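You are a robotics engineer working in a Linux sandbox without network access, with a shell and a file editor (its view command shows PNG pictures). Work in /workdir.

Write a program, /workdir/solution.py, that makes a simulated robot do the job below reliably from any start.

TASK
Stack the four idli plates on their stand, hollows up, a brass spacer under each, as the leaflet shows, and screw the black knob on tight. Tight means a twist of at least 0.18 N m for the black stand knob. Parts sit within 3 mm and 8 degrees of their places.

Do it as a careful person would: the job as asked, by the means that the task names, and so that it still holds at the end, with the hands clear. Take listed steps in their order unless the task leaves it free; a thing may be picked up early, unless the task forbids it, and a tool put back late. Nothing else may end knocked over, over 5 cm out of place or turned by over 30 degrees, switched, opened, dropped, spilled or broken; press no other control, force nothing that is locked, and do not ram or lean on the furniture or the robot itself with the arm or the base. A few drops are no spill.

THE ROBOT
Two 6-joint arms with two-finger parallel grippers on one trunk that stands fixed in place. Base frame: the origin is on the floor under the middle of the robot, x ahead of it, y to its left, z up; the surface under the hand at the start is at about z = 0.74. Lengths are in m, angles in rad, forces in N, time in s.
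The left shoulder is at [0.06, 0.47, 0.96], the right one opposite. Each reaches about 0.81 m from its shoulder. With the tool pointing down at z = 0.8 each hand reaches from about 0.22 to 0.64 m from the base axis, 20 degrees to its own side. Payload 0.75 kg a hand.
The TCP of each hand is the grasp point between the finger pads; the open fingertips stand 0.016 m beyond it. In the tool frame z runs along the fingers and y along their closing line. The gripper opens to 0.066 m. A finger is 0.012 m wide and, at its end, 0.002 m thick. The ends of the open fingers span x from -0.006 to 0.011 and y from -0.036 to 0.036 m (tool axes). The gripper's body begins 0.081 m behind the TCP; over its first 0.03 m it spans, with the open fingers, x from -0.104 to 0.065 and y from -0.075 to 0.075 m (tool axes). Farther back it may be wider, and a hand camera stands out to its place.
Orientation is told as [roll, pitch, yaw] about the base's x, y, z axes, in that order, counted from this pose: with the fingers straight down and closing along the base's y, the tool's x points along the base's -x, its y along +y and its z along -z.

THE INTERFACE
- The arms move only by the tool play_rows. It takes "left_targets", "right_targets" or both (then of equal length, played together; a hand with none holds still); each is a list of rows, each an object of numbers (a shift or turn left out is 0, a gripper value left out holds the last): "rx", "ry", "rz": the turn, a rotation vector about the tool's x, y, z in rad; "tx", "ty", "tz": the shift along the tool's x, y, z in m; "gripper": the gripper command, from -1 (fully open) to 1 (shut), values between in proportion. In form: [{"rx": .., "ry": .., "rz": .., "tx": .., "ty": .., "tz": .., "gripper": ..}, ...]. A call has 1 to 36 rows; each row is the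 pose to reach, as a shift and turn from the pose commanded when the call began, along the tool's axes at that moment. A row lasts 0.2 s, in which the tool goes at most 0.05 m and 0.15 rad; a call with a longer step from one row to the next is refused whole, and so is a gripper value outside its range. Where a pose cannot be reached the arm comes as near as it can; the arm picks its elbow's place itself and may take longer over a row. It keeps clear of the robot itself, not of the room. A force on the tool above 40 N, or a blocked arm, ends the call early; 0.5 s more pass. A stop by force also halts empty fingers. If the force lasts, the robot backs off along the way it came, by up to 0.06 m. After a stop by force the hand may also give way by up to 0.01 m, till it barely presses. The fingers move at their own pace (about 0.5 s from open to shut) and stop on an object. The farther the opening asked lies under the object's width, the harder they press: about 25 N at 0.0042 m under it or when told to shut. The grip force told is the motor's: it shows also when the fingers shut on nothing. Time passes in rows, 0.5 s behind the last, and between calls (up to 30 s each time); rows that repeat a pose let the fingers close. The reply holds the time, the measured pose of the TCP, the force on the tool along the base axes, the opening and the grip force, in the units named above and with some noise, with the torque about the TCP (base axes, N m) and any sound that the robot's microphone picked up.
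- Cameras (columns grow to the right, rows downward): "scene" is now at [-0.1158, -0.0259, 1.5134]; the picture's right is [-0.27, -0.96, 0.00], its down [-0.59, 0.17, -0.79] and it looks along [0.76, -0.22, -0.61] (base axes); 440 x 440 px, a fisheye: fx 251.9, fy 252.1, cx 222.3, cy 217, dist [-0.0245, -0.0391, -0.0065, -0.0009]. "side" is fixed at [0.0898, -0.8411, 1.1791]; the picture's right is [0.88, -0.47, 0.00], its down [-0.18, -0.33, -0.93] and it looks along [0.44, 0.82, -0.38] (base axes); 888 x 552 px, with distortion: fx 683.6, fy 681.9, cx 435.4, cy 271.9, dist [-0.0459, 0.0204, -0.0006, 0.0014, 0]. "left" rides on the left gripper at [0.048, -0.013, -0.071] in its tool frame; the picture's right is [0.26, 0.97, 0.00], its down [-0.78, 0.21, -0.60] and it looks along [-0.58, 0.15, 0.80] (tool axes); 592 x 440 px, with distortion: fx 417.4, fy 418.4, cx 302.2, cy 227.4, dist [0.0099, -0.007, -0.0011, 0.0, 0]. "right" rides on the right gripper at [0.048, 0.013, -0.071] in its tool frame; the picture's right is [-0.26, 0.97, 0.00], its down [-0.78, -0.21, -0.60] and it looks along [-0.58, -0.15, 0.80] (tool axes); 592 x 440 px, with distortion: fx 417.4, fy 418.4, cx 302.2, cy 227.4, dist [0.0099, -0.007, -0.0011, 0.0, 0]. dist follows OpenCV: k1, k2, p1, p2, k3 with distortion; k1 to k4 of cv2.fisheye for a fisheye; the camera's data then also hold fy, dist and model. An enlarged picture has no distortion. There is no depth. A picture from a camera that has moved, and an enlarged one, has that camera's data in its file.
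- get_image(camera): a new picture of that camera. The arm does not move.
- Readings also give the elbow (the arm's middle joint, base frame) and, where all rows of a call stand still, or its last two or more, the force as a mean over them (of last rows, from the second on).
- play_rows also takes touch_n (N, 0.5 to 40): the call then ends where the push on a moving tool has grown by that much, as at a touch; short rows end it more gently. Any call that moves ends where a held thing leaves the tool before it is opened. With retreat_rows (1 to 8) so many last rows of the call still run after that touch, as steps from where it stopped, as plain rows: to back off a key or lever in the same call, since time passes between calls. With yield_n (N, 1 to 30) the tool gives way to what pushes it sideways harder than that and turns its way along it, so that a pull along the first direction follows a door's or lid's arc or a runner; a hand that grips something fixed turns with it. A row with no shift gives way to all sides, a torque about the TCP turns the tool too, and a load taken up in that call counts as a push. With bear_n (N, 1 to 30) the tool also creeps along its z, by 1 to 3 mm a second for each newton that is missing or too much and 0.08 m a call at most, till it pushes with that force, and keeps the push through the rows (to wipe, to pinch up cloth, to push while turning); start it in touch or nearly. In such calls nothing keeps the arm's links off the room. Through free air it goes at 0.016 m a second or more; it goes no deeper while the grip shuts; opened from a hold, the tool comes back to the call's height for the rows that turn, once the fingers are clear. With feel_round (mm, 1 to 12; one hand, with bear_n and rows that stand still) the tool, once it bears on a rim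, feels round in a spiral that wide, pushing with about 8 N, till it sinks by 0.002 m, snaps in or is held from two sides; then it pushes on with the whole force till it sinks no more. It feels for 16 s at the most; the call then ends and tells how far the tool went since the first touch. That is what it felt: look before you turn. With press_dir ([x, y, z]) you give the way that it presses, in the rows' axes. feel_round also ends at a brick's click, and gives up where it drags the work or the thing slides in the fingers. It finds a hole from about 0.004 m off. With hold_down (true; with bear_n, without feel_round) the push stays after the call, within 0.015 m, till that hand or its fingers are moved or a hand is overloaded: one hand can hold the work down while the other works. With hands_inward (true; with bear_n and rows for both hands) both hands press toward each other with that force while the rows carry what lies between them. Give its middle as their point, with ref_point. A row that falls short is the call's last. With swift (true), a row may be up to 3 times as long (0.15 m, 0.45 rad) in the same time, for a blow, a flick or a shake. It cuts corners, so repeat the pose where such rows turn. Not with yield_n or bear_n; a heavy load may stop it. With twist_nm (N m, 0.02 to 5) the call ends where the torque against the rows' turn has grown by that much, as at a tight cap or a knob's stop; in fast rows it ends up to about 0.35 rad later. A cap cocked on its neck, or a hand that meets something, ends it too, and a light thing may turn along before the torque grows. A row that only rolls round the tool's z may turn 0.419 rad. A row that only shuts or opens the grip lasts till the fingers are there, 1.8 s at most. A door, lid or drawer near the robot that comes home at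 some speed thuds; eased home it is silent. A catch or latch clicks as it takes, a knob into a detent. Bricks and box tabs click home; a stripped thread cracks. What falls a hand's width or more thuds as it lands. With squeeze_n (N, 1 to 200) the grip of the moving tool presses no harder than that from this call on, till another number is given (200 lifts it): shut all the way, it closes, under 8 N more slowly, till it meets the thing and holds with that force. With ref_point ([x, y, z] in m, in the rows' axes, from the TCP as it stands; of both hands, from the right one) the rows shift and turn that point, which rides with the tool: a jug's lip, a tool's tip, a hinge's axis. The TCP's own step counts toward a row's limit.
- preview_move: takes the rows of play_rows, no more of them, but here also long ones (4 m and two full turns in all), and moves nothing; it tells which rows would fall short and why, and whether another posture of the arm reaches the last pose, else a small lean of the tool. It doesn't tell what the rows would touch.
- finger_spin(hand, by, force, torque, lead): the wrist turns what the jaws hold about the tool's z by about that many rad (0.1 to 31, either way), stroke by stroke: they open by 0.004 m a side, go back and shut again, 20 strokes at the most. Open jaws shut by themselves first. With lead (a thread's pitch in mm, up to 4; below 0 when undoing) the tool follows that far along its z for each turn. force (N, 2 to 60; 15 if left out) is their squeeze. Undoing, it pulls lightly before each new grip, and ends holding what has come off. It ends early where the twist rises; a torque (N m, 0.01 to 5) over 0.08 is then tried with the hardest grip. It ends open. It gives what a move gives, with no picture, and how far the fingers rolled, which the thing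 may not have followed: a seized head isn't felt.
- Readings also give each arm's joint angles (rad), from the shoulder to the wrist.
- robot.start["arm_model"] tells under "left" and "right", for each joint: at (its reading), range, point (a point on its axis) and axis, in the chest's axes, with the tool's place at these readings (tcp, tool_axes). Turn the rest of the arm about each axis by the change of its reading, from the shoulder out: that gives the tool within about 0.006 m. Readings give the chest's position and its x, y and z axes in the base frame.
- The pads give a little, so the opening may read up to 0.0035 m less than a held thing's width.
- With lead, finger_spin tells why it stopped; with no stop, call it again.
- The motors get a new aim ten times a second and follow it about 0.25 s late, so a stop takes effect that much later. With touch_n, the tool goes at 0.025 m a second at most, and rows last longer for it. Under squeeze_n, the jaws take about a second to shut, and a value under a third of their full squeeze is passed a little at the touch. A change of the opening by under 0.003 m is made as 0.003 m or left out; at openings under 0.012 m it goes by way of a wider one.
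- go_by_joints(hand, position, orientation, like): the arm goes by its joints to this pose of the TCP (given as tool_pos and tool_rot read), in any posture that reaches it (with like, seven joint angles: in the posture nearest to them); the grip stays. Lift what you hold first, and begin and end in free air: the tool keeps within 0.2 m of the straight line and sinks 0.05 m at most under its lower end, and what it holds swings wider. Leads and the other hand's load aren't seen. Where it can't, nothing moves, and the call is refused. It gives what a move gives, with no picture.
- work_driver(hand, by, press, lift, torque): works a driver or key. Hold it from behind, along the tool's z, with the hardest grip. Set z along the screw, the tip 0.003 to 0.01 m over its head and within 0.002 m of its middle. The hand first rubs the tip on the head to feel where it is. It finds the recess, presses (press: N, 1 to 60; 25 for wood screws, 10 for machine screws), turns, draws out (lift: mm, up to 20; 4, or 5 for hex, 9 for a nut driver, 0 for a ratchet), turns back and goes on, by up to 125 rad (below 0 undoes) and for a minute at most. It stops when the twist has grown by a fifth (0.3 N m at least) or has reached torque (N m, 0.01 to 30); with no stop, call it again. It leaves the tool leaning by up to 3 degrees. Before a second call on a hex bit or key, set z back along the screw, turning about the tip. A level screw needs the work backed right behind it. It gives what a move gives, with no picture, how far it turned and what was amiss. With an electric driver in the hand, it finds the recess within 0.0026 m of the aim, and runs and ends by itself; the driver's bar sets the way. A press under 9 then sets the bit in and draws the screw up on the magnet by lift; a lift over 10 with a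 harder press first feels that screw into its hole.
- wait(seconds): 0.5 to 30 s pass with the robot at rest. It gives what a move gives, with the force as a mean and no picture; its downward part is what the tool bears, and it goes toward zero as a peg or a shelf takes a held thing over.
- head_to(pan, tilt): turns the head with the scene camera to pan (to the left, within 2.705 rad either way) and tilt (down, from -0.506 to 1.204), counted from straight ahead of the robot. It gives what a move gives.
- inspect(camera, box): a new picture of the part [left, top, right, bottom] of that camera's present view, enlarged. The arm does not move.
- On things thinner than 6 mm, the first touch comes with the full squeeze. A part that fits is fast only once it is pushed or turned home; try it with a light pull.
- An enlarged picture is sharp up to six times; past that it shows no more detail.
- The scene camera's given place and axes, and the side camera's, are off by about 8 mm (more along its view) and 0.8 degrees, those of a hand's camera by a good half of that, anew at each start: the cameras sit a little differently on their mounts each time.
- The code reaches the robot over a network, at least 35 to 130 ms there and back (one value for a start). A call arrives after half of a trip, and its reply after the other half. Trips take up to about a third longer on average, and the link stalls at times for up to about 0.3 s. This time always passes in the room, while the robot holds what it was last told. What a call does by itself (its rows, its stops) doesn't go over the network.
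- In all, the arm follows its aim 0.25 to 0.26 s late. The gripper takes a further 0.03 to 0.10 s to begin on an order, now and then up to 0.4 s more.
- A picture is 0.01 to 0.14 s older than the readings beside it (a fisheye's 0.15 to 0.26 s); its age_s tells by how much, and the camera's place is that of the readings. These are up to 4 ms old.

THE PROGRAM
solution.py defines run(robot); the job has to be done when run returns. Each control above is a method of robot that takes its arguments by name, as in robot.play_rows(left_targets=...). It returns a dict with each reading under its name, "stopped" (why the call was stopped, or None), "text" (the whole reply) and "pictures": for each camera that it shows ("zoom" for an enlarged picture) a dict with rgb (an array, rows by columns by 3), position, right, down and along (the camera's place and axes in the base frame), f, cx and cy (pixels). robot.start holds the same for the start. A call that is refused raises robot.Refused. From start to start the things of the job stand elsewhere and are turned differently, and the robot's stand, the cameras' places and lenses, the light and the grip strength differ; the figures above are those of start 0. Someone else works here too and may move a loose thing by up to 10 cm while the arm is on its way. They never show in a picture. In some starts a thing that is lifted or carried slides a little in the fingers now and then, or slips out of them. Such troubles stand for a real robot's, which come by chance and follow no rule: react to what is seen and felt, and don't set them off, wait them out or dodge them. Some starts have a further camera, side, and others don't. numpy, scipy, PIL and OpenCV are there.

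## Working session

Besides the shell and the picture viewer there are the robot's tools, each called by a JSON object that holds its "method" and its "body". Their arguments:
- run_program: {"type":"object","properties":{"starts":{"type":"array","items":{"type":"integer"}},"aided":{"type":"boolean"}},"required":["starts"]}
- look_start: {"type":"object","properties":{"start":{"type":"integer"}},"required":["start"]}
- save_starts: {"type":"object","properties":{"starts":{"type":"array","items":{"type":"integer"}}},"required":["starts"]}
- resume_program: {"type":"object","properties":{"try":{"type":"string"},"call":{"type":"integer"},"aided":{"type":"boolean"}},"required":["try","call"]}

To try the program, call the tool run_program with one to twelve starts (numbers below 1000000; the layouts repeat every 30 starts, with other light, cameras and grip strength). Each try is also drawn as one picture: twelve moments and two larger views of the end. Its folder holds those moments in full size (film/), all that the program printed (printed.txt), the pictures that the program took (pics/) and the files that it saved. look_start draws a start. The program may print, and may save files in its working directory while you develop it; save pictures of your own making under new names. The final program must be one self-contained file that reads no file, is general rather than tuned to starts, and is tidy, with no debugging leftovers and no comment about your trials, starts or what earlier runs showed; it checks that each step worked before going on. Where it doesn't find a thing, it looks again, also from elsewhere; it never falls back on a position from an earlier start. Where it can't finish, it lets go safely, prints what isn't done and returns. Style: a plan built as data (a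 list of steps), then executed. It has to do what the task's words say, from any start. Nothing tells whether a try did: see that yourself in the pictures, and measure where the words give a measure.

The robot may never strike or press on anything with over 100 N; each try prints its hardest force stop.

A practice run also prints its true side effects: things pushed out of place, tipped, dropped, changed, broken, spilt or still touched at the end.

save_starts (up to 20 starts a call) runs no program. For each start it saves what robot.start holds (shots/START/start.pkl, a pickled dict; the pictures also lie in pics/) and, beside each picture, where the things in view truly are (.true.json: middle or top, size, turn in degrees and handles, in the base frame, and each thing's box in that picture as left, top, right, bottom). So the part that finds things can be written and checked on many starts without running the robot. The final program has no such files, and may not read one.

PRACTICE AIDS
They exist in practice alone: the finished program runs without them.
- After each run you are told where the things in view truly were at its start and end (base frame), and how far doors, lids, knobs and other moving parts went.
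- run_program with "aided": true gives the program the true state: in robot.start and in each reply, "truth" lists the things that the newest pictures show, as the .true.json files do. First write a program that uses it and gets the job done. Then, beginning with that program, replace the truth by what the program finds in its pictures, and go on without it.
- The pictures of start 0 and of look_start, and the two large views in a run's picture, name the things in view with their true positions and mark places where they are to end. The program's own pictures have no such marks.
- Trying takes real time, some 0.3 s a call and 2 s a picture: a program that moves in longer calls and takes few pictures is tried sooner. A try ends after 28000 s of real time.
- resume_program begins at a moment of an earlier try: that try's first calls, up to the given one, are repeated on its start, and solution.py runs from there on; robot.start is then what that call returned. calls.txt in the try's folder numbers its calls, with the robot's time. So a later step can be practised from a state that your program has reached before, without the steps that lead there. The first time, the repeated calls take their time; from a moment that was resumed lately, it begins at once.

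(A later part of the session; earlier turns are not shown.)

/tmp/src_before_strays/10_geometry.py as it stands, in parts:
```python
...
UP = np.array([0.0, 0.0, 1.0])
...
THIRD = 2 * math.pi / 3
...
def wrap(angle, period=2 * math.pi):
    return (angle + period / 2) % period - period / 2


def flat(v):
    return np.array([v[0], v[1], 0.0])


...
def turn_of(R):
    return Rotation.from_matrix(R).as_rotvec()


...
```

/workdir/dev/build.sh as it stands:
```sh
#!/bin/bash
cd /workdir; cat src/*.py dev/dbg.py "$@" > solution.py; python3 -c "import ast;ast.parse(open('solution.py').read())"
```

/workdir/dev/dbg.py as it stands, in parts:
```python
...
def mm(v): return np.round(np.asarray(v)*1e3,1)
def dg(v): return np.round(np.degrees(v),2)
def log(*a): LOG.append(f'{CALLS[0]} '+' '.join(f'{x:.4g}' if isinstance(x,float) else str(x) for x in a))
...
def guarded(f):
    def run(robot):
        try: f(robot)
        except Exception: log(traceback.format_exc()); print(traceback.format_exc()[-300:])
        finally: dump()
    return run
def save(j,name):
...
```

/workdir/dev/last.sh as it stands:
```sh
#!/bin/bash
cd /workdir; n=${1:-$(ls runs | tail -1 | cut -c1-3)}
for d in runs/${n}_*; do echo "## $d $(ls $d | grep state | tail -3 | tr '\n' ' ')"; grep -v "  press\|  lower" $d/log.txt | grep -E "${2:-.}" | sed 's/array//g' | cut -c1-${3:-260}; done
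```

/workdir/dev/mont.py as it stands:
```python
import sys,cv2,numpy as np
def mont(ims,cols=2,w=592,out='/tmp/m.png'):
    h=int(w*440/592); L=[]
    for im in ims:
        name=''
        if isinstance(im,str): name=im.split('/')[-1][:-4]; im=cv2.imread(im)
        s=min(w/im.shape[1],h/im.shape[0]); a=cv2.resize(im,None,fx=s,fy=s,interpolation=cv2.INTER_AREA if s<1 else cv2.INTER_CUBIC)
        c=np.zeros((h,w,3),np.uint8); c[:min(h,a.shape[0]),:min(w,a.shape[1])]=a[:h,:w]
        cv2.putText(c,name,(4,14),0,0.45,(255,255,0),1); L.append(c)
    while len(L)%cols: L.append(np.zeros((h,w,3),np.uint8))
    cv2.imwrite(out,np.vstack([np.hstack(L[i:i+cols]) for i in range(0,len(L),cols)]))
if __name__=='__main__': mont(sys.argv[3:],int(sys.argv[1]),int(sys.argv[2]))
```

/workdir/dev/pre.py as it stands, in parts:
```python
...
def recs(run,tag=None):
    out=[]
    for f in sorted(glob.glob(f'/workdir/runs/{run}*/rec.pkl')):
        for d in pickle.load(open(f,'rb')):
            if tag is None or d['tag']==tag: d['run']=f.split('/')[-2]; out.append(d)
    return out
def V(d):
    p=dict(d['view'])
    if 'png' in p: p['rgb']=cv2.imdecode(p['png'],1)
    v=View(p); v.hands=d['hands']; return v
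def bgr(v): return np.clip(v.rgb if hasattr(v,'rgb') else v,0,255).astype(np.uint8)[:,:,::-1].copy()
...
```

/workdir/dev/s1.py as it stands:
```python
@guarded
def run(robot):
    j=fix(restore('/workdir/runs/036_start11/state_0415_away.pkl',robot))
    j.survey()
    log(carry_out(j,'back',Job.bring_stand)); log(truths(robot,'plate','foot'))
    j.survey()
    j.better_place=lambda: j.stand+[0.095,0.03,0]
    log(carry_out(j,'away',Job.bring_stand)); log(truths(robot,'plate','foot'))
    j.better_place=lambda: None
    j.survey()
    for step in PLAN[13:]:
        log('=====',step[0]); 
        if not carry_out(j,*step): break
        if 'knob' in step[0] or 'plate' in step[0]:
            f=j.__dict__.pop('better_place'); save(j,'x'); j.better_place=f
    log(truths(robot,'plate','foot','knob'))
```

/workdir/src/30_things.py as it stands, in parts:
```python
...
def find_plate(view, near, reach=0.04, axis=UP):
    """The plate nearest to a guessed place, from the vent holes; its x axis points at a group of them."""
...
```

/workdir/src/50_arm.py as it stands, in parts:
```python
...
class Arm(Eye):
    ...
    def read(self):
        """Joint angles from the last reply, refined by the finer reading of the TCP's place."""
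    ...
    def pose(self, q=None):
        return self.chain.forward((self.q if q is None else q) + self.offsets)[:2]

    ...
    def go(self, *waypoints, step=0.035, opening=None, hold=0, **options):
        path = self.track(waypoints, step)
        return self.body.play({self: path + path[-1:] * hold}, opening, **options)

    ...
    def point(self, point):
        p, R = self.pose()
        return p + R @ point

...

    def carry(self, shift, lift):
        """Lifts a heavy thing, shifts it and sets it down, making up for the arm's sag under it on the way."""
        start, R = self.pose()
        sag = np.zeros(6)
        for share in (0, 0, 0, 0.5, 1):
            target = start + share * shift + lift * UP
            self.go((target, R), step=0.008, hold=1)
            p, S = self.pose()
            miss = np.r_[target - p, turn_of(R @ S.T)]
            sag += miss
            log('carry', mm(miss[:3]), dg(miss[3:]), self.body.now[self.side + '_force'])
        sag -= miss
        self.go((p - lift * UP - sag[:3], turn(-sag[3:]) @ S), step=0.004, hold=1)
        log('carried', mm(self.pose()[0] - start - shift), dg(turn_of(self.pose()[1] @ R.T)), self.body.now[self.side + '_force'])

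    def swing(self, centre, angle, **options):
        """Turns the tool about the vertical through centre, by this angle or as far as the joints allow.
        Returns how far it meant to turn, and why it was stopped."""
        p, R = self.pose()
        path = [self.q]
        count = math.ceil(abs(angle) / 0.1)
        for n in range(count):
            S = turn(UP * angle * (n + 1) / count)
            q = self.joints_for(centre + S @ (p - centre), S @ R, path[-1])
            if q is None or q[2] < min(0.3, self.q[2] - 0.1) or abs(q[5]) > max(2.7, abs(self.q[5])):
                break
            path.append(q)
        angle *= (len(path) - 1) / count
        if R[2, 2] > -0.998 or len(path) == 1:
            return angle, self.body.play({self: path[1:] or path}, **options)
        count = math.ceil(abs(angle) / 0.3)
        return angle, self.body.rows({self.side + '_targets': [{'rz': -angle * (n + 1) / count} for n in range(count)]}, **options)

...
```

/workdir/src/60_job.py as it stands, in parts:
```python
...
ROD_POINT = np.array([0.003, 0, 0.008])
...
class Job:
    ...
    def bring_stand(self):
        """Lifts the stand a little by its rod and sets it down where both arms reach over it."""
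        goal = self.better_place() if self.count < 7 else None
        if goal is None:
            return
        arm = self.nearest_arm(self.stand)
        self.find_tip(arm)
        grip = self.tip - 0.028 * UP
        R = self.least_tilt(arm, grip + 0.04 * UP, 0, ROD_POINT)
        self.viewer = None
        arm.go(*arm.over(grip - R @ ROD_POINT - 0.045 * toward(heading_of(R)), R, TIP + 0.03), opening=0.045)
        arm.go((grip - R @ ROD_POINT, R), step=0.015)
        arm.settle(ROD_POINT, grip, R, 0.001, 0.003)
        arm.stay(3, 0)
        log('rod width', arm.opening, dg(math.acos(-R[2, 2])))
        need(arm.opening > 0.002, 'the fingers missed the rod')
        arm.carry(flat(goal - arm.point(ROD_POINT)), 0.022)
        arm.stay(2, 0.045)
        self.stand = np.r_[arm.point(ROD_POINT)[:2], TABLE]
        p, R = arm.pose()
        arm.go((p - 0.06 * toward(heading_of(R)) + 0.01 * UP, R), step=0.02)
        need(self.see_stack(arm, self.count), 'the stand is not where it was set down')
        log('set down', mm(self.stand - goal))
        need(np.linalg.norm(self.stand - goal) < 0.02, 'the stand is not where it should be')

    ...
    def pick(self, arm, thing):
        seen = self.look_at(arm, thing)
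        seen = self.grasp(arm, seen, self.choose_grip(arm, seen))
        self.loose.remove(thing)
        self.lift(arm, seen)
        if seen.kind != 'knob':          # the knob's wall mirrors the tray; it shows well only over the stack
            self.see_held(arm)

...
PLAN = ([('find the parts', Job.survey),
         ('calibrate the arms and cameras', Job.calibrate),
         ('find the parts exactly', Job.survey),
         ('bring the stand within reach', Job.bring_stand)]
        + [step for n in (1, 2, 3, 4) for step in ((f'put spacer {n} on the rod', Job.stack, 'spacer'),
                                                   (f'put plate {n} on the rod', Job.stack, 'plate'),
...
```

```bash
cd /workdir && dev/last.sh "" "carr|TROU|grip|stroke|twist|knob|===|set down|foot" 200
```

```text
## runs/037_start11 
426 survey [456.5   1.7 740. ] [('spacer', ([392.1, 235. ]), 0.93), ('plate', ([543.3, 301.3]), 12), ('knob', ([ 516.9, -388.6]), 1.0)]
439 carry [ 3.7 -3.1 18.8] [-1.77 -1.46  0.2 ] [-3.3, 2.8, -13.1]
440 carry [ 0.9 -0.4 14.5] [-0.71 -0.96 -0.51] [6.6, -7.9, -14.8]
441 carry [-0.7 -2.2 14.1] [-1.04 -0.73  0.04] [14.2, -17.7, -18.6]
442 TROUBLE back stopped in row 4 (left hand): the force on the tool passed its limit at 40 N (the readings are from after the stop); the commanded pose is now the measured one 19
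455 survey [443.7  -0.3 740. ] [('spacer', ([392.1, 235. ]), 0.92), ('plate', ([543.3, 301.3]), 12), ('knob', ([ 516.9, -388.7]), 0.98)]
468 carry [ 4.   4.1 21.1] [ 1.96 -1.55 -0.1 ] [-2.4, -2.3, -13.5]
469 carry [ 0.8 -0.3 14.9] [ 0.68 -0.72 -0.03] [4.6, 5.0, -17.0]
470 carry [-0.5  0.1 12.1] [ 0.96 -0.55  0.23] [15.2, 19.2, -18.2]
471 TROUBLE back stopped in row 3 (right hand): the force on the tool passed its limit at 40 N (the readings are from after the stop); the commanded pose is now the measured one 22
485 survey [440.   -4.5 740. ] [('spacer', ([392.1, 235. ]), 0.92), ('plate', ([543.3, 301.3]), 12), ('knob', ([ 516.9, -388.7]), 0.97)]
496 carry [ 4.   4.3 22. ] [ 1.93 -1.52 -0.37] [-0.5, -0.4, -10.4]
497 carry [ 1.4  3.1 16.4] [ 1.75 -1.16  0.18] [6.4, 9.6, -15.8]
498 carry [ 0.3  0.1 14. ] [ 0.77 -0.8   0.01] [13.2, 18.0, -20.5]
499 TROUBLE back stopped in row 2 (right hand): the force on the tool passed its limit at 40 N (the readings are from after the stop); the commanded pose is now the measured one 22
513 survey [434.6  -8.7 740. ] [('spacer', ([392.1, 235. ]), 0.93), ('plate', ([543.3, 301.3]), 12), ('knob', ([ 516.9, -388.7]), 0.98)]
528 carry [ 3.8  3.3 19.9] [ 1.88 -1.46 -0.11] [-3.2, -2.8, -12.1]
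529 carry [ 0.9  0.2 16.3] [ 1.01 -0.61 -0.03] [7.7, 10.2, -15.8]
530 carry [ 1.1  0.2 13.8] [ 1.07 -0.99 -0.08] [12.2, 15.8, -20.5]
531 TROUBLE back stopped in row 3 (right hand): the force on the tool passed its limit at 40 N (the readings are from after the stop); the commanded pose is now the measured one 22
545 survey [429.3 -12.4 740. ] [('spacer', ([392.1, 235. ]), 0.93), ('plate', ([543.3, 301.3]), 12), ('knob', ([ 516.9, -388.7]), 0.97)]
557 carry [ 3.6  2.8 19.6] [ 1.74 -1.47 -0.11] [-2.9, -3.3, -13.9]
558 carry [ 1.9  1.  16.1] [ 1.27 -0.98 -0.26] [3.6, 6.5, -17.6]
559 carry [-0.6  0.6 14. ] [ 0.9  -0.72 -0.06] [10.6, 14.5, -21.5]
560 TROUBLE back stopped in row 3 (right hand): the force on the tool passed its limit at 40 N (the readings are from after the stop); the commanded pose is now the measured one 22
561 [('d foot', [0.425, -0.017, 0.83], 0, -114.0), (' plate', [0.425, -0.017, 0.858], 0, 124.0), (' plate', [0.425, -0.017, 0.782], 0, 5.0), (' plate', [0.542, 0.302, 0.755], 0, -39.0), (' plate', [0.
```

```bash
cd /workdir && grep -h "TROUBLE" runs/01[678]_*/log.txt runs/022*/log.txt | grep -i "stand\|where" | cut -c1-120 | sort | uniq | head; grep -h "lifted" runs/01[678]_*/log.txt runs/022*/log.txt | head -20 | tr '\n' ';'; python3 - <<'EOF'
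p='src/50_arm.py'; s=open(p).read()
s=s[:s.index("    def carry(self")]+s[s.index("    def swing(self, centre"):]; open(p,'w').write(s)
p='src/60_job.py'; s=open(p).read()
s=s.replace('''        arm.carry(flat(goal - arm.point(ROD_POINT)), 0.022)
''','''        lift = (0.032 if self.count < 2 else 0.014) * UP
        p, R = arm.pose()
        arm.go((p + lift, R), step=0.008)
        log('lifted', mm(arm.pose()[0] - p), self.body.now[arm.side + '_force'])
        p, R = arm.pose()
        arm.go((p + flat(goal - arm.point(ROD_POINT)), R), step=0.01, hold=2)
        log('carried', mm(arm.pose()[0] - p), dg(turn_of(arm.pose()[1] @ R.T)), self.body.now[arm.side + '_force'])
        p, R = arm.pose()
        arm.go((p - lift, R), step=0.004, hold=1)
''')
s=s.replace('''"""Lifts the stand a little by its rod and sets it down where both arms reach over it."""''','''"""Takes the stand by its rod to where both arms reach over it: lifted a little, or slid if plates weigh it down."""''')
open(p,'w').write(s)
EOF
dev/build.sh dev/s1.py
```

```text
106 TROUBLE bring the stand within reach the two views of the rod's tip do not agree 16
130 TROUBLE bring the stand within reach the two views of the rod's tip do not agree 16
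143 TROUBLE put plate 1 on the rod the stand has been moved 13
144 TROUBLE put plate 1 on the rod the stand has been moved 13
154 TROUBLE bring the stand within reach the two views of the rod's tip do not agree 16
170 TROUBLE put spacer 2 on the rod the spacer is not where it was 12
192 TROUBLE put plate 1 on the rod the stand has been moved 13
318 TROUBLE put plate 1 on the rod the stand has been moved 13
368 TROUBLE put plate 1 on the rod the stand has been moved 13
508 TROUBLE set the knob on the rod the stand has been moved 13
64 lifted [ 0.1  2.3 16.8];65 lifted [-0.3  2.8 18.9];68 lifted [-3.4  2.  10.5];63 lifted [-1.1  2.5 17.9];63 lifted [-1.9 -2.5 16.3];66 lifted [-2.7 -2.7 15.6];63 lifted [-0.8  2.3 14. ];63 lifted [-2.3 -1.5 13.2];63 lifted [-2.1  2.3 18.3];66 lifted [-4.1 -2.4 15. ];69 lifted [-3.4 -1.4 13.6];65 lifted [-3.6 -2.2 12.6];65 lifted [-2.7 -3.7 10.4];91 lifted [-2.3  3.9 14.5];63 lifted [-3.  -2.1 15.2];65 lifted [-0.8 -0.1 20.9];63 lifted [-0.8 -1.7 12.9];64 lifted [-3.1 -1.2 15.5];63 lifted [-2.5 -1.8 19.7];89 lifted [-2.6  2.3 10.3];
```

{"method": "resume_program", "body": {"try": "036_start11", "call": 415, "aided": true}}

```text
start 11: the program ran to its end; ended at 1032 s after 439 calls; force stops 0; side effects: none; picture: runs/038_start11/film.png
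truly, at the start (base frame, m): idli stand foot middle [0.521, 0.006, 0.83], turned -111.0 degrees; brass spacer middle [0.33, 0.234, 0.751], turned -89.0 degrees; idli plate middle [0.368, 0.372, 0.755], turned -89.0 degrees; brass spacer middle [0.352, -0.184, 0.751], turned -94.0 degrees; idli plate middle [0.381, -0.323, 0.755], turned -69.0 degrees; brass spacer middle [0.39, 0.235, 0.751], turned -89.0 degrees; idli plate middle [0.542, 0.302, 0.755], turned -39.0 degrees; brass spacer middle [0.412, -0.188, 0.751], turned -94.0 degrees; idli plate middle [0.56, -0.265, 0.755], turned -19.0 degrees; black stand knob middle [0.517, -0.39, 0.758], turned -94.0 degrees; orange drying tray middle [0.47, -0.288, 0.746], turned -94.0 degrees; green drying tray middle [0.454, 0.331, 0.746], turned -89.0 degrees
truly, at the end (base frame, m): idli stand foot middle [0.448, -0.021, 0.83], turned -133.0 degrees; idli plate middle [0.448, -0.021, 0.858], turned 103.0 degrees; idli plate middle [0.448, -0.02, 0.782], turned -16.0 degrees; brass spacer middle [0.448, -0.02, 0.877], turned -165.0 degrees; idli plate middle [0.448, -0.02, 0.896], turned -36.0 degrees; idli plate middle [0.449, -0.02, 0.82], turned 44.0 degrees; black stand knob middle [0.448, -0.021, 0.922], turned 11.0 degrees; green drying tray middle [0.454, 0.331, 0.746], turned -89.0 degrees; orange drying tray middle [0.47, -0.288, 0.746], turned -94.0 degrees
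The knob is tight: the wrist read 0.40 N m.
```

```bash
cd /workdir && dev/last.sh "" "carr|lifted|TROU|grip|stroke|twist|knob|===|set down|foot" 170
```

```text
## runs/038_start11 state_0596_x.pkl state_0642_x.pkl state_0852_x.pkl 
426 survey [456.5   1.7 740. ] [('spacer', ([392.1, 235. ]), 0.93), ('plate', ([543.3, 301.3]), 12), ('knob', ([ 516.9, -388.6]), 0.98)]
444 lifted [-2.9  3.4  0.4] [0.2, 0.4, -10.8]
445 carried [-87.9 -41.9  -0.7] [-0.01 -0.48  0.91] [8.1, -12.9, -7.6]
450 set down [ 8.8 -2.   0. ]
451 [('d foot', [0.366, -0.04, 0.83], 0, -110.0), (' plate', [0.366, -0.04, 0.858], 0, 128.0), (' plate', [0.366, -0.039, 0.782], 0, 8.0), (' plate', [0.542, 0.302, 0.755
462 survey [367.1 -39.6 740. ] [('spacer', ([392.1, 235. ]), 0.93), ('plate', ([543.3, 301.3]), 12), ('knob', ([ 516.9, -388.6]), 0.98)]
480 lifted [-2.7 -3.  -0.2] [-0.4, -0.5, -11.9]
481 carried [98.3 29.1  1.8] [ 0.41  0.39 -0.4 ] [-10.1, -11.0, -9.5]
486 set down [4.3 2.6 0. ]
487 [('d foot', [0.465, -0.008, 0.83], 0, -113.0), (' plate', [0.465, -0.009, 0.858], 0, 124.0), (' plate', [0.465, -0.008, 0.782], 0, 5.0), (' plate', [0.542, 0.302, 0.7
498 survey [465.7  -8.6 740. ] [('spacer', ([392.1, 235. ]), 0.93), ('plate', ([543.3, 301.3]), 12), ('knob', ([ 516.9, -388.6]), 1.0)]
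498 ===== put spacer 4 on the rod
506 grip 3.482 25.06 40
547 ===== put plate 4 on the rod
553 grip 3.491 24.96 -20
596 ===== stagger plate 4
596 ===== set the knob on the rod
605 look knob [ 0.5 -0.4  1.6] [-0.03  0.01] 0.9531
605 grip 3.262 25.03 -30
635 knob depth [-0.3  0.2  6.2]
642 top knob [-0.7  0.1  6.6] 0.8125
642 ===== screw the knob tight
645 top knob [-0.7  0.1  6.5] 0.7969
656 stroke 0 [-0.5  0.6 -5.9] [0.  0.8 1.4]
662 stroke 1.396 [-0.4  0.5 -6.1] [-0.4 -0.2 -2. ]
673 stroke 2.793 [-0.2  0.5 -6.4] [ 0.3 -0.  -4.2]
684 stroke 4.189 [-1.3 -0.  -6.8] [ 1.5 -0.2  6.1]
691 stroke 5.685 [-2.3 -2.1 -7.1] [-0.   0.5 -1.1]
699 stroke 7.181 [-3.8 -3.6 -7.2] [0.4 0.5 1.1]
710 stroke 8.777 [-4.6 -2.9 -7.2] [-0.4  0.9  1.7]
718 stroke 10.47 [-5.1 -3.9 -7.9] [ 0.2 -0.4 -0.8]
729 stroke 12.17 [-4.8 -4.4 -7.4] [-0.1  0.   4. ]
735 stroke 13.96 [-5.9 -6.2 -8.2] [-0.  -0.5  0.8]
746 stroke 15.76 [-5.8 -6.4 -8. ] [-0.7 -0.6 -2.9]
753 stroke 17.55 [-6.3 -7.  -9.1] [ 0.3 -0.3  1.5]
759 stroke 19.45 [-6.8 -7.6 -9. ] [ 0.  -0.3  1.5]
764 stroke 21.34 [-6.6 -7.8 -9.2] [ 0.6 -0.1 -0.2]
771 stroke 23.34 [-6.5 -8.1 -9.5] [-0.6 -0.3  1.8]
780 stroke 25.33 [-6.8 -7.6 -9.7] [-0.3  0.4 -0.2]
791 stroke 27.43 [-10.1  -8.9 -10.5] [ 0.4 -0.6  8.1]
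802 stroke 29.62 [-11.3 -11.  -10.5] [-1.4  0.6  1.2]
810 stroke 31.81 [-15.1 -11.6 -10.9] [0.3 0.2 1.7]
818 stroke 34.11 [-17.  -13.  -11.5] [ 0.5 -0.4  1.9]
829 stroke 36.5 [-18.  -13.9 -10.9] [-0.5 -0.3 -0.7]
845 twists [ 0.    0.    0.   -0.01  0.05  0.06  0.05  0.1   0.13  0.16  0.16  0.21  0.26  0.27  0.32  0.4   0.42] -0.5 33.3
852 top knob [-0.1 -0.1  1.3] 0.7812
852 ===== take the hands clear
854 [('d foot', [0.448, -0.021, 0.83], 0, -133.0), (' plate', [0.448, -0.021, 0.858], 0, 103.0), (' plate', [0.448, -0.02, 0.782], 0, -16.0), (' plate', [0.448, -0.02, 0.
```

```bash
cd /workdir && dev/last.sh "" "top plate|===|stagger|vents" 170; cat > /tmp/v.py <<'EOF'
exec(open('/workdir/dev/pre.py').read())
for d in recs('038','see_stack'):
    v=V(d); b=d['loc']['base']; p=find_plate(v,b,0.03)
    if p: print(d['call'],mm(p.base),dg(wrap(p.yaw,THIRD)))
EOF
python3 /tmp/v.py
```

```text
## runs/038_start11 state_0596_x.pkl state_0642_x.pkl state_0852_x.pkl 
428 top plate [ 0.2 -0.1 -1.5] [-0.09 -0.27] 0.52 12
450 top plate [-0.1 -1.3 -1.4] [-0.15 -0.21] -1.66 12
464 top plate [-0.1  1.  -1.5] [0.08 0.19] -0.69 12
486 top plate [-1.7 -2.2 -1.3] [0.06 0.11] -3.39 12
498 ===== put spacer 4 on the rod
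500 top plate [ 0.3 -0.3 -1.1] [-0.09 -0.26] 0.45 12
546 top plate [ 0.3 -0.9 -0.5] [-0.17 -0.17] -0.15 12
547 ===== put plate 4 on the rod
564   vents [0.2 0.1 0.4] [-0.19 -0.19  0.  ] 0.9123
568   vents [ 0.1 -0.  -0.1] [ 0.08  0.12 -0.  ] 0.9298
596 top plate [ 0.8 -0.7 -0.8] [-0.15 -0.18] 59.75 12
596 ===== stagger plate 4
596 stagger -0.25
596 ===== set the knob on the rod
599 top plate [-0.9  2.3 -1.4] [0.08 0.18] -0.83 12
641 top plate [-1.3 -2.4 -1.1] [0.06 0.11] 0.63 12
642 ===== screw the knob tight
644 top plate [-0.2 -0.2 -1.5] [0.06 0.16] -0.26 12
851 top plate [-15.6  -9.8  -1.2] [-0.    0.11] 18.27 12
852 ===== take the hands clear
428 [456.7   1.6 845.5] 39.2
450 [367.5 -40.8 845.6] 37.67
464 [367.  -38.6 845.5] 37.12
486 [466.4  -7.1 845.7] 33.86
500 [466.   -8.9 845.9] 34.44
546 [466.6 -10.1 846.5] 34.42
596 [467.4 -10.2 884.2] -25.7
599 [466.5  -7.9 883.6] -26.28
641 [465.3  -8.1 883.9] -25.39
644 [465.2  -8.3 883.5] -25.4
851 [449.5 -18.1 883.8] -6.89
```

```bash
cd /workdir && for d in runs/018_* runs/022_*; do echo -n "$d: "; grep "top plate\|twists" $d/log.txt | tail -3 | awk '/twists/{printf "(%d steps) ", NF-8; next}{printf "%s  ", $(NF-1)}'; echo; done; ls runs/022_start11/ runs/022_start11/film; grep -A40 "screw the knob" runs/022_start11/log.txt | cut -c1-200 | head -20
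```

```text
runs/018_start3: 0.62  (4 steps) 44.52  
runs/018_start4: -0.3  (2 steps) 30.59  
runs/018_start5: 0.27  59.52  -0.54  
runs/018_start7: -6.17  (9 steps) 53.99  
runs/018_start8: -0.15  (6 steps) 54.08  
runs/018_start9: -0.13  (3 steps) 35.38  
runs/022_start10: -0.47  (9 steps) -51.14  
runs/022_start11: -0.11  (8 steps) 39.53  
runs/022_start12: -0.54  -0.95  -0.49  
runs/022_start13: 0.56  (10 steps) 27.11  
runs/022_start14: -0.18  (9 steps) -24.41  
runs/022_start15: 0.05  (7 steps) 24.07  
runs/022_start11/:
calls.txt
film
film.png
log.txt
pics
printed.txt
rec.pkl
solution.py
state_0017_1.pkl
state_0035_2.pkl
state_0052_3.pkl
state_0071_4.pkl
state_0112_5.pkl
state_0160_6.pkl
state_0204_8.pkl
state_0261_9.pkl
state_0314_11.pkl
state_0348_12.pkl
state_0422_14.pkl
state_0455_15.pkl
state_0502_17.pkl
state_0579_18.pkl
state_0580_19.pkl

runs/022_start11/film:
00_0s.png
01_27s.png
02_45s.png
03_79s.png
04_118s.png
05_167s.png
06_209s.png
07_286s.png
08_400s.png
09_524s.png
10_582s.png
11_674s.png
502 ===== screw the knob tight 552.6
504 top plate [ 0.2  0.2 -1.6] [0.07 0.16] -0.11 12
505 top knob [-0.7 -0.4  6.1] 0.8438
507 close [-0.1  0.8 -0.3] 0.7656
510 close [ 0.5 -0.7  0.1] 0.8438
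513 stroke 0 [-0.4 -0.2 -6.5] [ 0.2  0.  -2. ]
514 width 0.0301
518 close [ 2.3 -1.8 -1.1] 0.8281
521 stroke 5.286 [ 1.9 -2.  -7.6] [-0.1 -0.1  0.5]
522 width 0.0301
526 close [ 0.   0.1 -0.7] 0.8438
530 stroke 10.57 [ 2.  -1.9 -8.3] [ 0.4  0.  -1. ]
531 width 0.0301
535 close [ 0.9 -0.8 -0.9] 0.8438
535 stroke 15.86 [ 2.9 -2.6 -9.1] [ 0.2 -0.3 -1.2]
536 width 0.0301
540 close [ 0.2 -0.4 -0.9] 0.8594
543 stroke 21.14 [  3.1  -3.1 -10. ] [-0.4 -0.4 -0.8]
544 width 0.0301
548 close [ 0.1 -0.9 -0.6] 0.875
```

View /workdir/runs/038_start11/film.png

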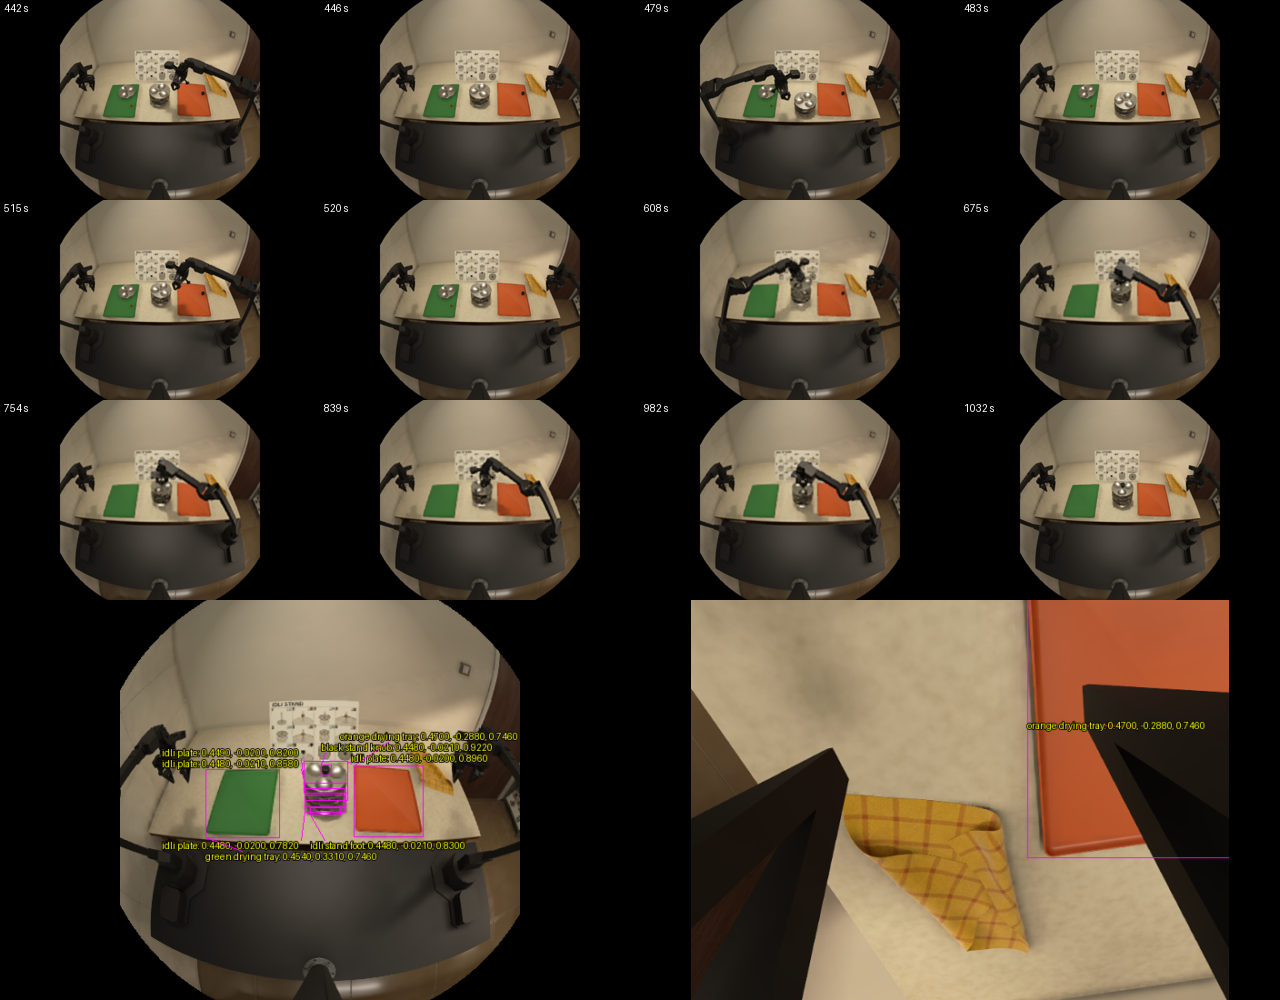

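```bash
cd /workdir && cat > dev/full.py <<'EOF'
_carry=carry_out
def verdict(j):
    r=j.body.robot.get_image(camera='scene'); CALLS[0]+=1; T=r.get('truth',[]); T=T if isinstance(T,list) else T['things']
    P=sorted([t for t in T if 'plate' in t['name']],key=lambda t:t['centre'][2])
    log('VERDICT',[t['centre'][2] for t in P],'stagger',[round((b['yaw']-a['yaw'])%120-60) for a,b in zip(P,P[1:])],[(t['centre'][2],t['yaw']) for t in T if 'knob' in t['name'] or 'foot' in t['name']],'top',P[-1]['yaw'] if P else None)
def carry_out(job,text,*a):
    log('=====',text,job.body.now['time']); ok=_carry(job,text,*a)
    if text.startswith('set the knob') or text.startswith('take the hands'): verdict(job)
    if ok and not text.startswith('stagger'): save(job,str([s[0] for s in PLAN].index(text)+1) if text!='let go' else 'x')
    return ok
run=guarded(run)
EOF
dev/build.sh dev/full.py
```

```text
(no output)
```

{"method": "run_program", "body": {"starts": [16,17,18,19], "aided": true}}

```text
start 16: the program ran to its end; ended at 762 s after 681 calls; force stops 0; side effects: none; picture: runs/039_start16/film.png
truly, at the start (base frame, m): idli stand foot middle [0.489, 0.042, 0.83], turned -9.0 degrees; brass spacer middle [0.281, 0.218, 0.751], turned -93.0 degrees; idli plate middle [0.327, 0.353, 0.755], turned -93.0 degrees; brass spacer middle [0.295, -0.225, 0.751], turned -90.0 degrees; idli plate middle [0.334, -0.362, 0.755], turned -65.0 degrees; brass spacer middle [0.341, 0.215, 0.751], turned -93.0 degrees; idli plate middle [0.497, 0.272, 0.755], turned -43.0 degrees; brass spacer middle [0.355, -0.225, 0.751], turned -90.0 degrees; idli plate middle [0.508, -0.29, 0.755], turned -15.0 degrees; black stand knob middle [0.475, -0.418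, 0.758], turned -90.0 degrees; orange drying tray middle [0.42, -0.32, 0.746], turned -90.0 degrees; green drying tray middle [0.411, 0.306, 0.746], turned -93.0 degrees; idli stand leaflet middle [0.729, -0.036, 0.873], turned -91.0 degrees
truly, at the end (base frame, m): idli stand foot middle [0.362, -0.054, 0.83], turned -61.0 degrees; brass spacer middle [0.362, -0.054, 0.839], turned -107.0 degrees; idli plate middle [0.362, -0.054, 0.858], turned 82.0 degrees; brass spacer middle [0.362, -0.054, 0.763], turned -86.0 degrees; idli plate middle [0.363, -0.054, 0.782], turned -38.0 degrees; brass spacer middle [0.362, -0.054, 0.877], turned -111.0 degrees; idli plate middle [0.362, -0.054, 0.896], turned -99.0 degrees; brass spacer middle [0.362, -0.054, 0.801], turned -79.0 degrees; idli plate middle [0.362, -0.054, 0.82], turned 22.0 degrees; black stand knob middle [0.362, -0.054, 0.922], turned -33.0 degrees; orange drying tray middle [0.42, -0.32, 0.746], turned -90.0 degrees; green drying tray middle [0.411, 0.306, 0.746], turned -93.0 degrees; yellow napkin middle [0.611, -0.61, 0.746], its own corners [[0.536, -0.608, 0.741], [0.434, -0.704, 0.742], [0.621, -0.548, 0.742], [0.805, -0.543, 0.749]], 54% lying open
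Trouble in the step "put plate 3 on the rod": the rod does not come through the plate
Trouble in the step "put spacer 4 on the rod": the spacer is not before the fingers
The knob is tight: the wrist read 0.39 N m.
Done.

start 17: the program ran to its end; ended at 788 s after 708 calls; force stops 0; side effects: none; picture: runs/039_start17/film.png
truly, at the start (base frame, m): idli stand foot middle [0.462, 0.01, 0.83], turned 36.0 degrees; brass spacer middle [0.33, 0.191, 0.751], turned -90.0 degrees; idli plate middle [0.369, 0.328, 0.755], turned -90.0 degrees; brass spacer middle [0.345, -0.175, 0.751], turned -90.0 degrees; idli plate middle [0.384, -0.312, 0.755], turned -65.0 degrees; brass spacer middle [0.39, 0.191, 0.751], turned -90.0 degrees; idli plate middle [0.543, 0.256, 0.755], turned -40.0 degrees; brass spacer middle [0.405, -0.175, 0.751], turned -90.0 degrees; idli plate middle [0.558, -0.24, 0.755], turned -15.0 degrees; black stand knob middle [0.525, -0.368, 0.758], turned -90.0 degrees; green drying tray middle [0.455, 0.286, 0.746], turned -90.0 degrees; orange drying tray middle [0.47, -0.27, 0.746], turned -90.0 degrees
truly, at the end (base frame, m): idli stand foot middle [0.34, -0.037, 0.83], turned -109.0 degrees; brass spacer middle [0.34, -0.037, 0.839], turned 149.0 degrees; idli plate middle [0.339, -0.037, 0.858], turned -25.0 degrees; brass spacer middle [0.34, -0.038, 0.763], turned 156.0 degrees; idli plate middle [0.34, -0.037, 0.782], turned -145.0 degrees; brass spacer middle [0.34, -0.037, 0.877], turned 144.0 degrees; idli plate middle [0.339, -0.038, 0.896], turned 154.0 degrees; brass spacer middle [0.34, -0.038, 0.801], turned 156.0 degrees; idli plate middle [0.339, -0.037, 0.82], turned -85.0 degrees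; black stand knob middle [0.34, -0.037, 0.922], turned -127.0 degrees; green drying tray middle [0.455, 0.286, 0.746], turned -90.0 degrees; orange drying tray middle [0.47, -0.27, 0.746], turned -90.0 degrees
Trouble in the step "put spacer 1 on the rod": the rod does not come through the spacer
Trouble in the step "put spacer 2 on the rod": the rod does not come through the spacer
Trouble in the step "put plate 4 on the rod": stopped in row 5 (left hand): the held thing left the tool; the commanded pose is now the measured one
The knob is tight: the wrist read 0.40 N m.
Done.

start 18: the program ran to its end; ended at 618 s after 556 calls; force stops 0; side effects: none; picture: runs/039_start18/film.png
truly, at the start (base frame, m): idli stand foot middle [0.534, 0.015, 0.83], turned -57.0 degrees; brass spacer middle [0.33, 0.244, 0.751], turned -89.0 degrees; idli plate middle [0.367, 0.381, 0.755], turned -89.0 degrees; brass spacer middle [0.344, -0.164, 0.751], turned 31.0 degrees; idli plate middle [0.384, -0.312, 0.755], turned -65.0 degrees; brass spacer middle [0.39, 0.245, 0.751], turned -89.0 degrees; idli plate middle [0.542, 0.312, 0.755], turned -39.0 degrees; brass spacer middle [0.389, -0.178, 0.751], turned -15.0 degrees; idli plate middle [0.558, -0.24, 0.755], turned -15.0 degrees; black stand knob middle [0.529, -0.429, 0.754], turned 11.0 degrees; green drying tray middle [0.454, 0.341, 0.746], turned -89.0 degrees; orange drying tray middle [0.47, -0.27, 0.746], turned -90.0 degrees; idli stand leaflet middle [0.78, 0.03, 0.873], turned -90.0 degrees
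truly, at the end (base frame, m): idli stand foot middle [0.352, -0.033, 0.83], turned -163.0 degrees; brass spacer middle [0.353, -0.033, 0.839], turned -169.0 degrees; idli plate middle [0.353, -0.033, 0.858], turned 15.0 degrees; brass spacer middle [0.352, -0.033, 0.763], turned -31.0 degrees; idli plate middle [0.353, -0.033, 0.782], turned -106.0 degrees; brass spacer middle [0.352, -0.033, 0.877], turned 173.0 degrees; idli plate middle [0.352, -0.034, 0.896], turned -167.0 degrees; brass spacer middle [0.352, -0.033, 0.801], turned -73.0 degrees; idli plate middle [0.352, -0.033, 0.82], turned -47.0 degrees; black stand knob middle [0.352, -0.033, 0.922], turned 17.0 degrees; green drying tray middle [0.454, 0.341, 0.746], turned -89.0 degrees; orange drying tray middle [0.47, -0.27, 0.746], turned -90.0 degrees
The knob is tight: the wrist read 0.40 N m.
Done.

start 19: the program ran to its end; ended at 614 s after 532 calls; force stops 0; side effects: none; picture: runs/039_start19/film.png
truly, at the start (base frame, m): idli stand foot middle [0.549, 0.01, 0.83], turned 74.0 degrees; brass spacer middle [0.331, 0.21, 0.751], turned -91.0 degrees; idli plate middle [0.372, 0.346, 0.755], turned -91.0 degrees; brass spacer middle [0.338, -0.158, 0.751], turned -88.0 degrees; idli plate middle [0.383, -0.294, 0.755], turned -63.0 degrees; brass spacer middle [0.391, 0.209, 0.751], turned -91.0 degrees; idli plate middle [0.545, 0.272, 0.755], turned -41.0 degrees; brass spacer middle [0.383, -0.159, 0.751], turned 48.0 degrees; idli plate middle [0.554, -0.214, 0.755], turned -13.0 degrees; black stand knob middle [0.526, -0.344, 0.758], turned -88.0 degrees; orange drying tray middle [0.467, -0.248, 0.746], turned -88.0 degrees; green drying tray middle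 [0.457, 0.303, 0.746], turned -91.0 degrees
truly, at the end (base frame, m): idli stand foot middle [0.331, -0.027, 0.83], turned 45.0 degrees; brass spacer middle [0.331, -0.027, 0.839], turned -78.0 degrees; idli plate middle [0.33, -0.027, 0.858], turned 95.0 degrees; brass spacer middle [0.33, -0.026, 0.763], turned -72.0 degrees; idli plate middle [0.331, -0.027, 0.782], turned -25.0 degrees; idli plate middle [0.33, -0.027, 0.896], turned -86.0 degrees; brass spacer middle [0.33, -0.027, 0.801], turned 71.0 degrees; idli plate middle [0.33, -0.027, 0.82], turned 35.0 degrees; black stand knob middle [0.331, -0.027, 0.922], turned -6.0 degrees; green drying tray middle [0.457, 0.303, 0.746], turned -91.0 degrees; orange drying tray middle [0.467, -0.248, 0.746], turned -88.0 degrees
The knob is tight: the wrist read 0.37 N m.
Done.
```

```bash
cd /workdir && dev/last.sh "" "TROU|VERD|twists|Trace|farther" 220
```

```text
## runs/039_start16 state_0593_17.pkl state_0679_18.pkl state_0681_19.pkl 
346 TROUBLE put plate 3 on the rod the rod does not come through the plate 13
431 TROUBLE put spacer 4 on the rod the spacer is not before the fingers 17
593 VERDICT [0.782, 0.82, 0.858, 0.896] stagger [0, 0, 0] [(0.83, -9.0), (0.927, 164.0)] top -45
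672 twists [0.   0.   0.   0.16 0.21 0.26 0.28 0.24 0.32 0.34 0.39 0.39 0.45] -0.2 33.5
681 VERDICT [0.782, 0.82, 0.858, 0.896] stagger [0, 0, -1] [(0.83, -61.0), (0.922, -33.0)] top -99
## runs/039_start17 state_0622_17.pkl state_0706_18.pkl state_0708_19.pkl 
102 TROUBLE put spacer 1 on the rod the rod does not come through the spacer 13
262 TROUBLE put spacer 2 on the rod the rod does not come through the spacer 13
515 TROUBLE put plate 4 on the rod stopped in row 5 (left hand): the held thing left the tool; the commanded pose is now the measured one 22
622 VERDICT [0.782, 0.82, 0.858, 0.896] stagger [0, 0, 0] [(0.83, 35.0), (0.927, 167.0)] top -60
699 twists [0.   0.   0.   0.2  0.21 0.23 0.26 0.29 0.33 0.37 0.37 0.4  0.44] -0.4 22.1
708 VERDICT [0.782, 0.82, 0.858, 0.896] stagger [0, 0, -1] [(0.83, -109.0), (0.922, -127.0)] top 154
## runs/039_start18 state_0464_17.pkl state_0554_18.pkl state_0556_19.pkl 
464 VERDICT [0.782, 0.82, 0.858, 0.896] stagger [-1, 2, -1] [(0.83, -52.0), (0.927, -94.0)] top -55
547 twists [0.   0.   0.   0.19 0.21 0.23 0.32 0.27 0.32 0.35 0.4  0.41] -0.1 33.2
556 VERDICT [0.782, 0.82, 0.858, 0.896] stagger [-1, 2, -2] [(0.83, -163.0), (0.922, 17.0)] top -167
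## runs/039_start19 state_0452_17.pkl state_0530_18.pkl state_0532_19.pkl 
452 VERDICT [0.782, 0.82, 0.858, 0.896] stagger [0, 0, 0] [(0.83, 75.0), (0.927, 163.0)] top -54
523 twists [0.   0.   0.   0.19 0.2  0.23 0.25 0.3  0.35 0.37 0.41] -0 33
532 VERDICT [0.782, 0.82, 0.858, 0.896] stagger [0, 0, -1] [(0.83, 45.0), (0.922, -6.0)] top -86
```

```bash
cd /workdir && awk '$1>=318 && $1<=347' runs/039_start16/log.txt | cut -c1-130; echo; awk '$1>=74 && $1<=103' runs/039_start17/log.txt | cut -c1-130; echo;  awk '$1>=232 && $1<=263' runs/039_start17/log.txt | cut -c1-130; awk '$1>=426 && $1<=450' runs/039_start16/log.txt | cut -c1-200
cat > /tmp/v.py <<'EOF'
exec(open('/workdir/dev/pre.py').read())
ims=[]
for run,calls in (('039_start16',(346,)),('039_start17',(102,262))):
    R=recs(run)
    for c in calls:
        k=[i for i,d in enumerate(R) if d['call']==c][0]
        prev=[d for d in R[:k] if d['tag']=='see_held' and d['zoom']][-1]
        for d in (prev,R[k]):
            v=V(d); im=(255*(bgr(v)/255)**0.7).astype(np.uint8); cv2.putText(im,f"{run[-2:]} {d['tag']} {d['call']}",(5,25),0,0.9,(255,255,0),2); ims.append(im)
mont(ims[0::2]+ims[1::2],3,480)
EOF
python3 /tmp/v.py
```

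```text
321 rod [378.  -55.6] [-0.1 -0.6 -0.2] 1.1575606
323 look plate [-0.1  0.1  0.6] [ 0.17 -0.09] 10
323 grip 3.809 25.01 90
325 close [ 0.3  0.  -0.2] 0.9722 0.14
329 settle [0.1 0.1 0.4]
330 width 0.018
332 held [ 0.2 -0.2 -0.1] [-0.09 -0.13 -0.  ] 0.9836 0.018
333   vents [ 0.2 -0.4 -0.2] [-0.34 -0.41  0.41] 4
335 still 0.6197 0.6197 [-2.  2.]
336 held [0.1 0.1 0. ] [ 0.06 -0.18 -0.  ] 0.9839 0.018
337   vents [ 0.2  0.  -0. ] [0.08 0.03 0.06] 4
340 hover [-0.2 -0.3 -0.4]
340   press [-0.2 -0.3 -4.4] [4.6, -6.8, -2.8]
341   press [-0.2 -0.2 -1.8] [8.2, -13.1, 0.2]
342   press [1.7 1.2 0. ] [4.7, -6.8, -1.1]
343   press [0.3 0.3 2.8] [3.8, -8.9, -0.1]
344   press [ 0.6 -0.1  6.4] [5.3, -8.8, 0.4]
345   lower [ 0.   0.2 -9.7] [0.6, -0.3, 2.8]
346 through 0.70541584
346 TROUBLE put plate 3 on the rod the rod does not come through the plate 13

76 rod [358.  -37.8] [-1.5 -3.3  1.2] 0.9778104
78 look spacer [ 0.6 -0.7  1. ] [-0.05 -0.05] 0.9891
78 grip 3.349 25.05 -40
80 close [ 0.2 -0.1  0.5] 0.9674 0.15
82 settle [0.2 0.7 0.6]
83 width 0.0169
85 held [1.2 0.2 0.1] [ 0.91  0.3  -0.  ] 0.9706 0.0169
87 still 0.6716 0.6716 [0. 0.]
88 held [ 0.2 -0.3  0.3] [-2.01 -0.66  0.  ] 0.9839 0.016
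94 hover [0.1 0.2 1.1]
94   press [ 0.1  0.2 -2.9] [-0.5, -1.8, -3.8]
95   press [-0.7 -0.9 -3.8] [3.2, 5.2, 1.7]
96   press [-0.6 -0.3 -2.5] [-0.1, 0.4, 0.1]
97   press [-0.1 -0.2 -1.1] [1.0, 1.6, 2.3]
98   press [ 0.2 -0.5  0.4] [1.2, 0.3, 3.3]
99   press [ 0.1 -0.4  2.1] [0.6, -0.9, 2.2]
100   press [ 0.2 -0.7  5.2] [-1.2, -2.7, 1.4]
101   lower [ 0.2 -0.6  0.8] [1.0, 1.1, 2.9]
102 through 0.75997335
102 TROUBLE put spacer 1 on the rod the rod does not come through the spacer 13

232 top plate [0.1 1.5 1.7] [-0.1  -0.14] 30.69 12
232 ===== stagger plate 1 229
232 stagger 0
232 ===== put spacer 2 on the rod 229
236 rod [358.2 -37.6] [ 0.6 -0.8  1.3] 1.0698943
238 look spacer [ 0.2 -0.   1. ] [-0.04 -0.07] 1
238 grip 3.262 25.06 -30
240 close [ 0.2 -0.5  0.2] 0.9239 0.15
245 settle [0.4 0.3 0.9]
246 width 0.0167
248 held [-0.1  0.   0.1] [ 0.09 -0.23  0.  ] 0.9412 0.0167
250 still 0.6927 0.6927 [-2.  2.]
251 held [-0.2 -0.   0.3] [-0.39  0.59 -0.  ] 0.9344 0.016
256 hover [-0.1  0.3  1. ]
256   press [-0.1  0.3 -3. ] [-0.6, -1.2, 1.3]
257   press [-0.2 -0.1 -1.7] [1.6, 0.3, 3.1]
258   press [ 0.6 -0.5  1. ] [1.8, 1.3, 3.1]
259   press [ 0.7 -0.   3.7] [1.0, 0.8, 2.8]
260   press [0.6 0.2 6.5] [0.6, 2.3, 3.3]
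261   lower [0.3 0.3 0.8] [1.4, 1.4, 2.1]
262 through 0.7270509
262 TROUBLE put spacer 2 on the rod the rod does not come through the spacer 13
427 rod [378.4 -55.7] [-0.4  0.6 -0.7] 0.97884053
429 look spacer [ 0.2 -0.6  0.3] [-0.04  0.01] 0.9674
429 grip 3.349 25.02 -40
431 close [-3.4 -2.   1.5] 0.04348 0.04
431 TROUBLE put spacer 4 on the rod the spacer is not before the fingers 17
445 survey [377.4 -54.8 740. ] [('spacer', array([296.5, 241.6]), 0.91), ('plate', array([501.2, 271. ]), 12), ('knob', array([ 476.3, -418.6]), 0.98)]
445 place [377.4 -54.8 740. ] [376.3 -51.2 740. ] 0.01705 0.001121 0.6098 0.5247
447 top plate [ 0.5 -0.6 -0.4] [ 0.1 -0.1] 0.15 12
```

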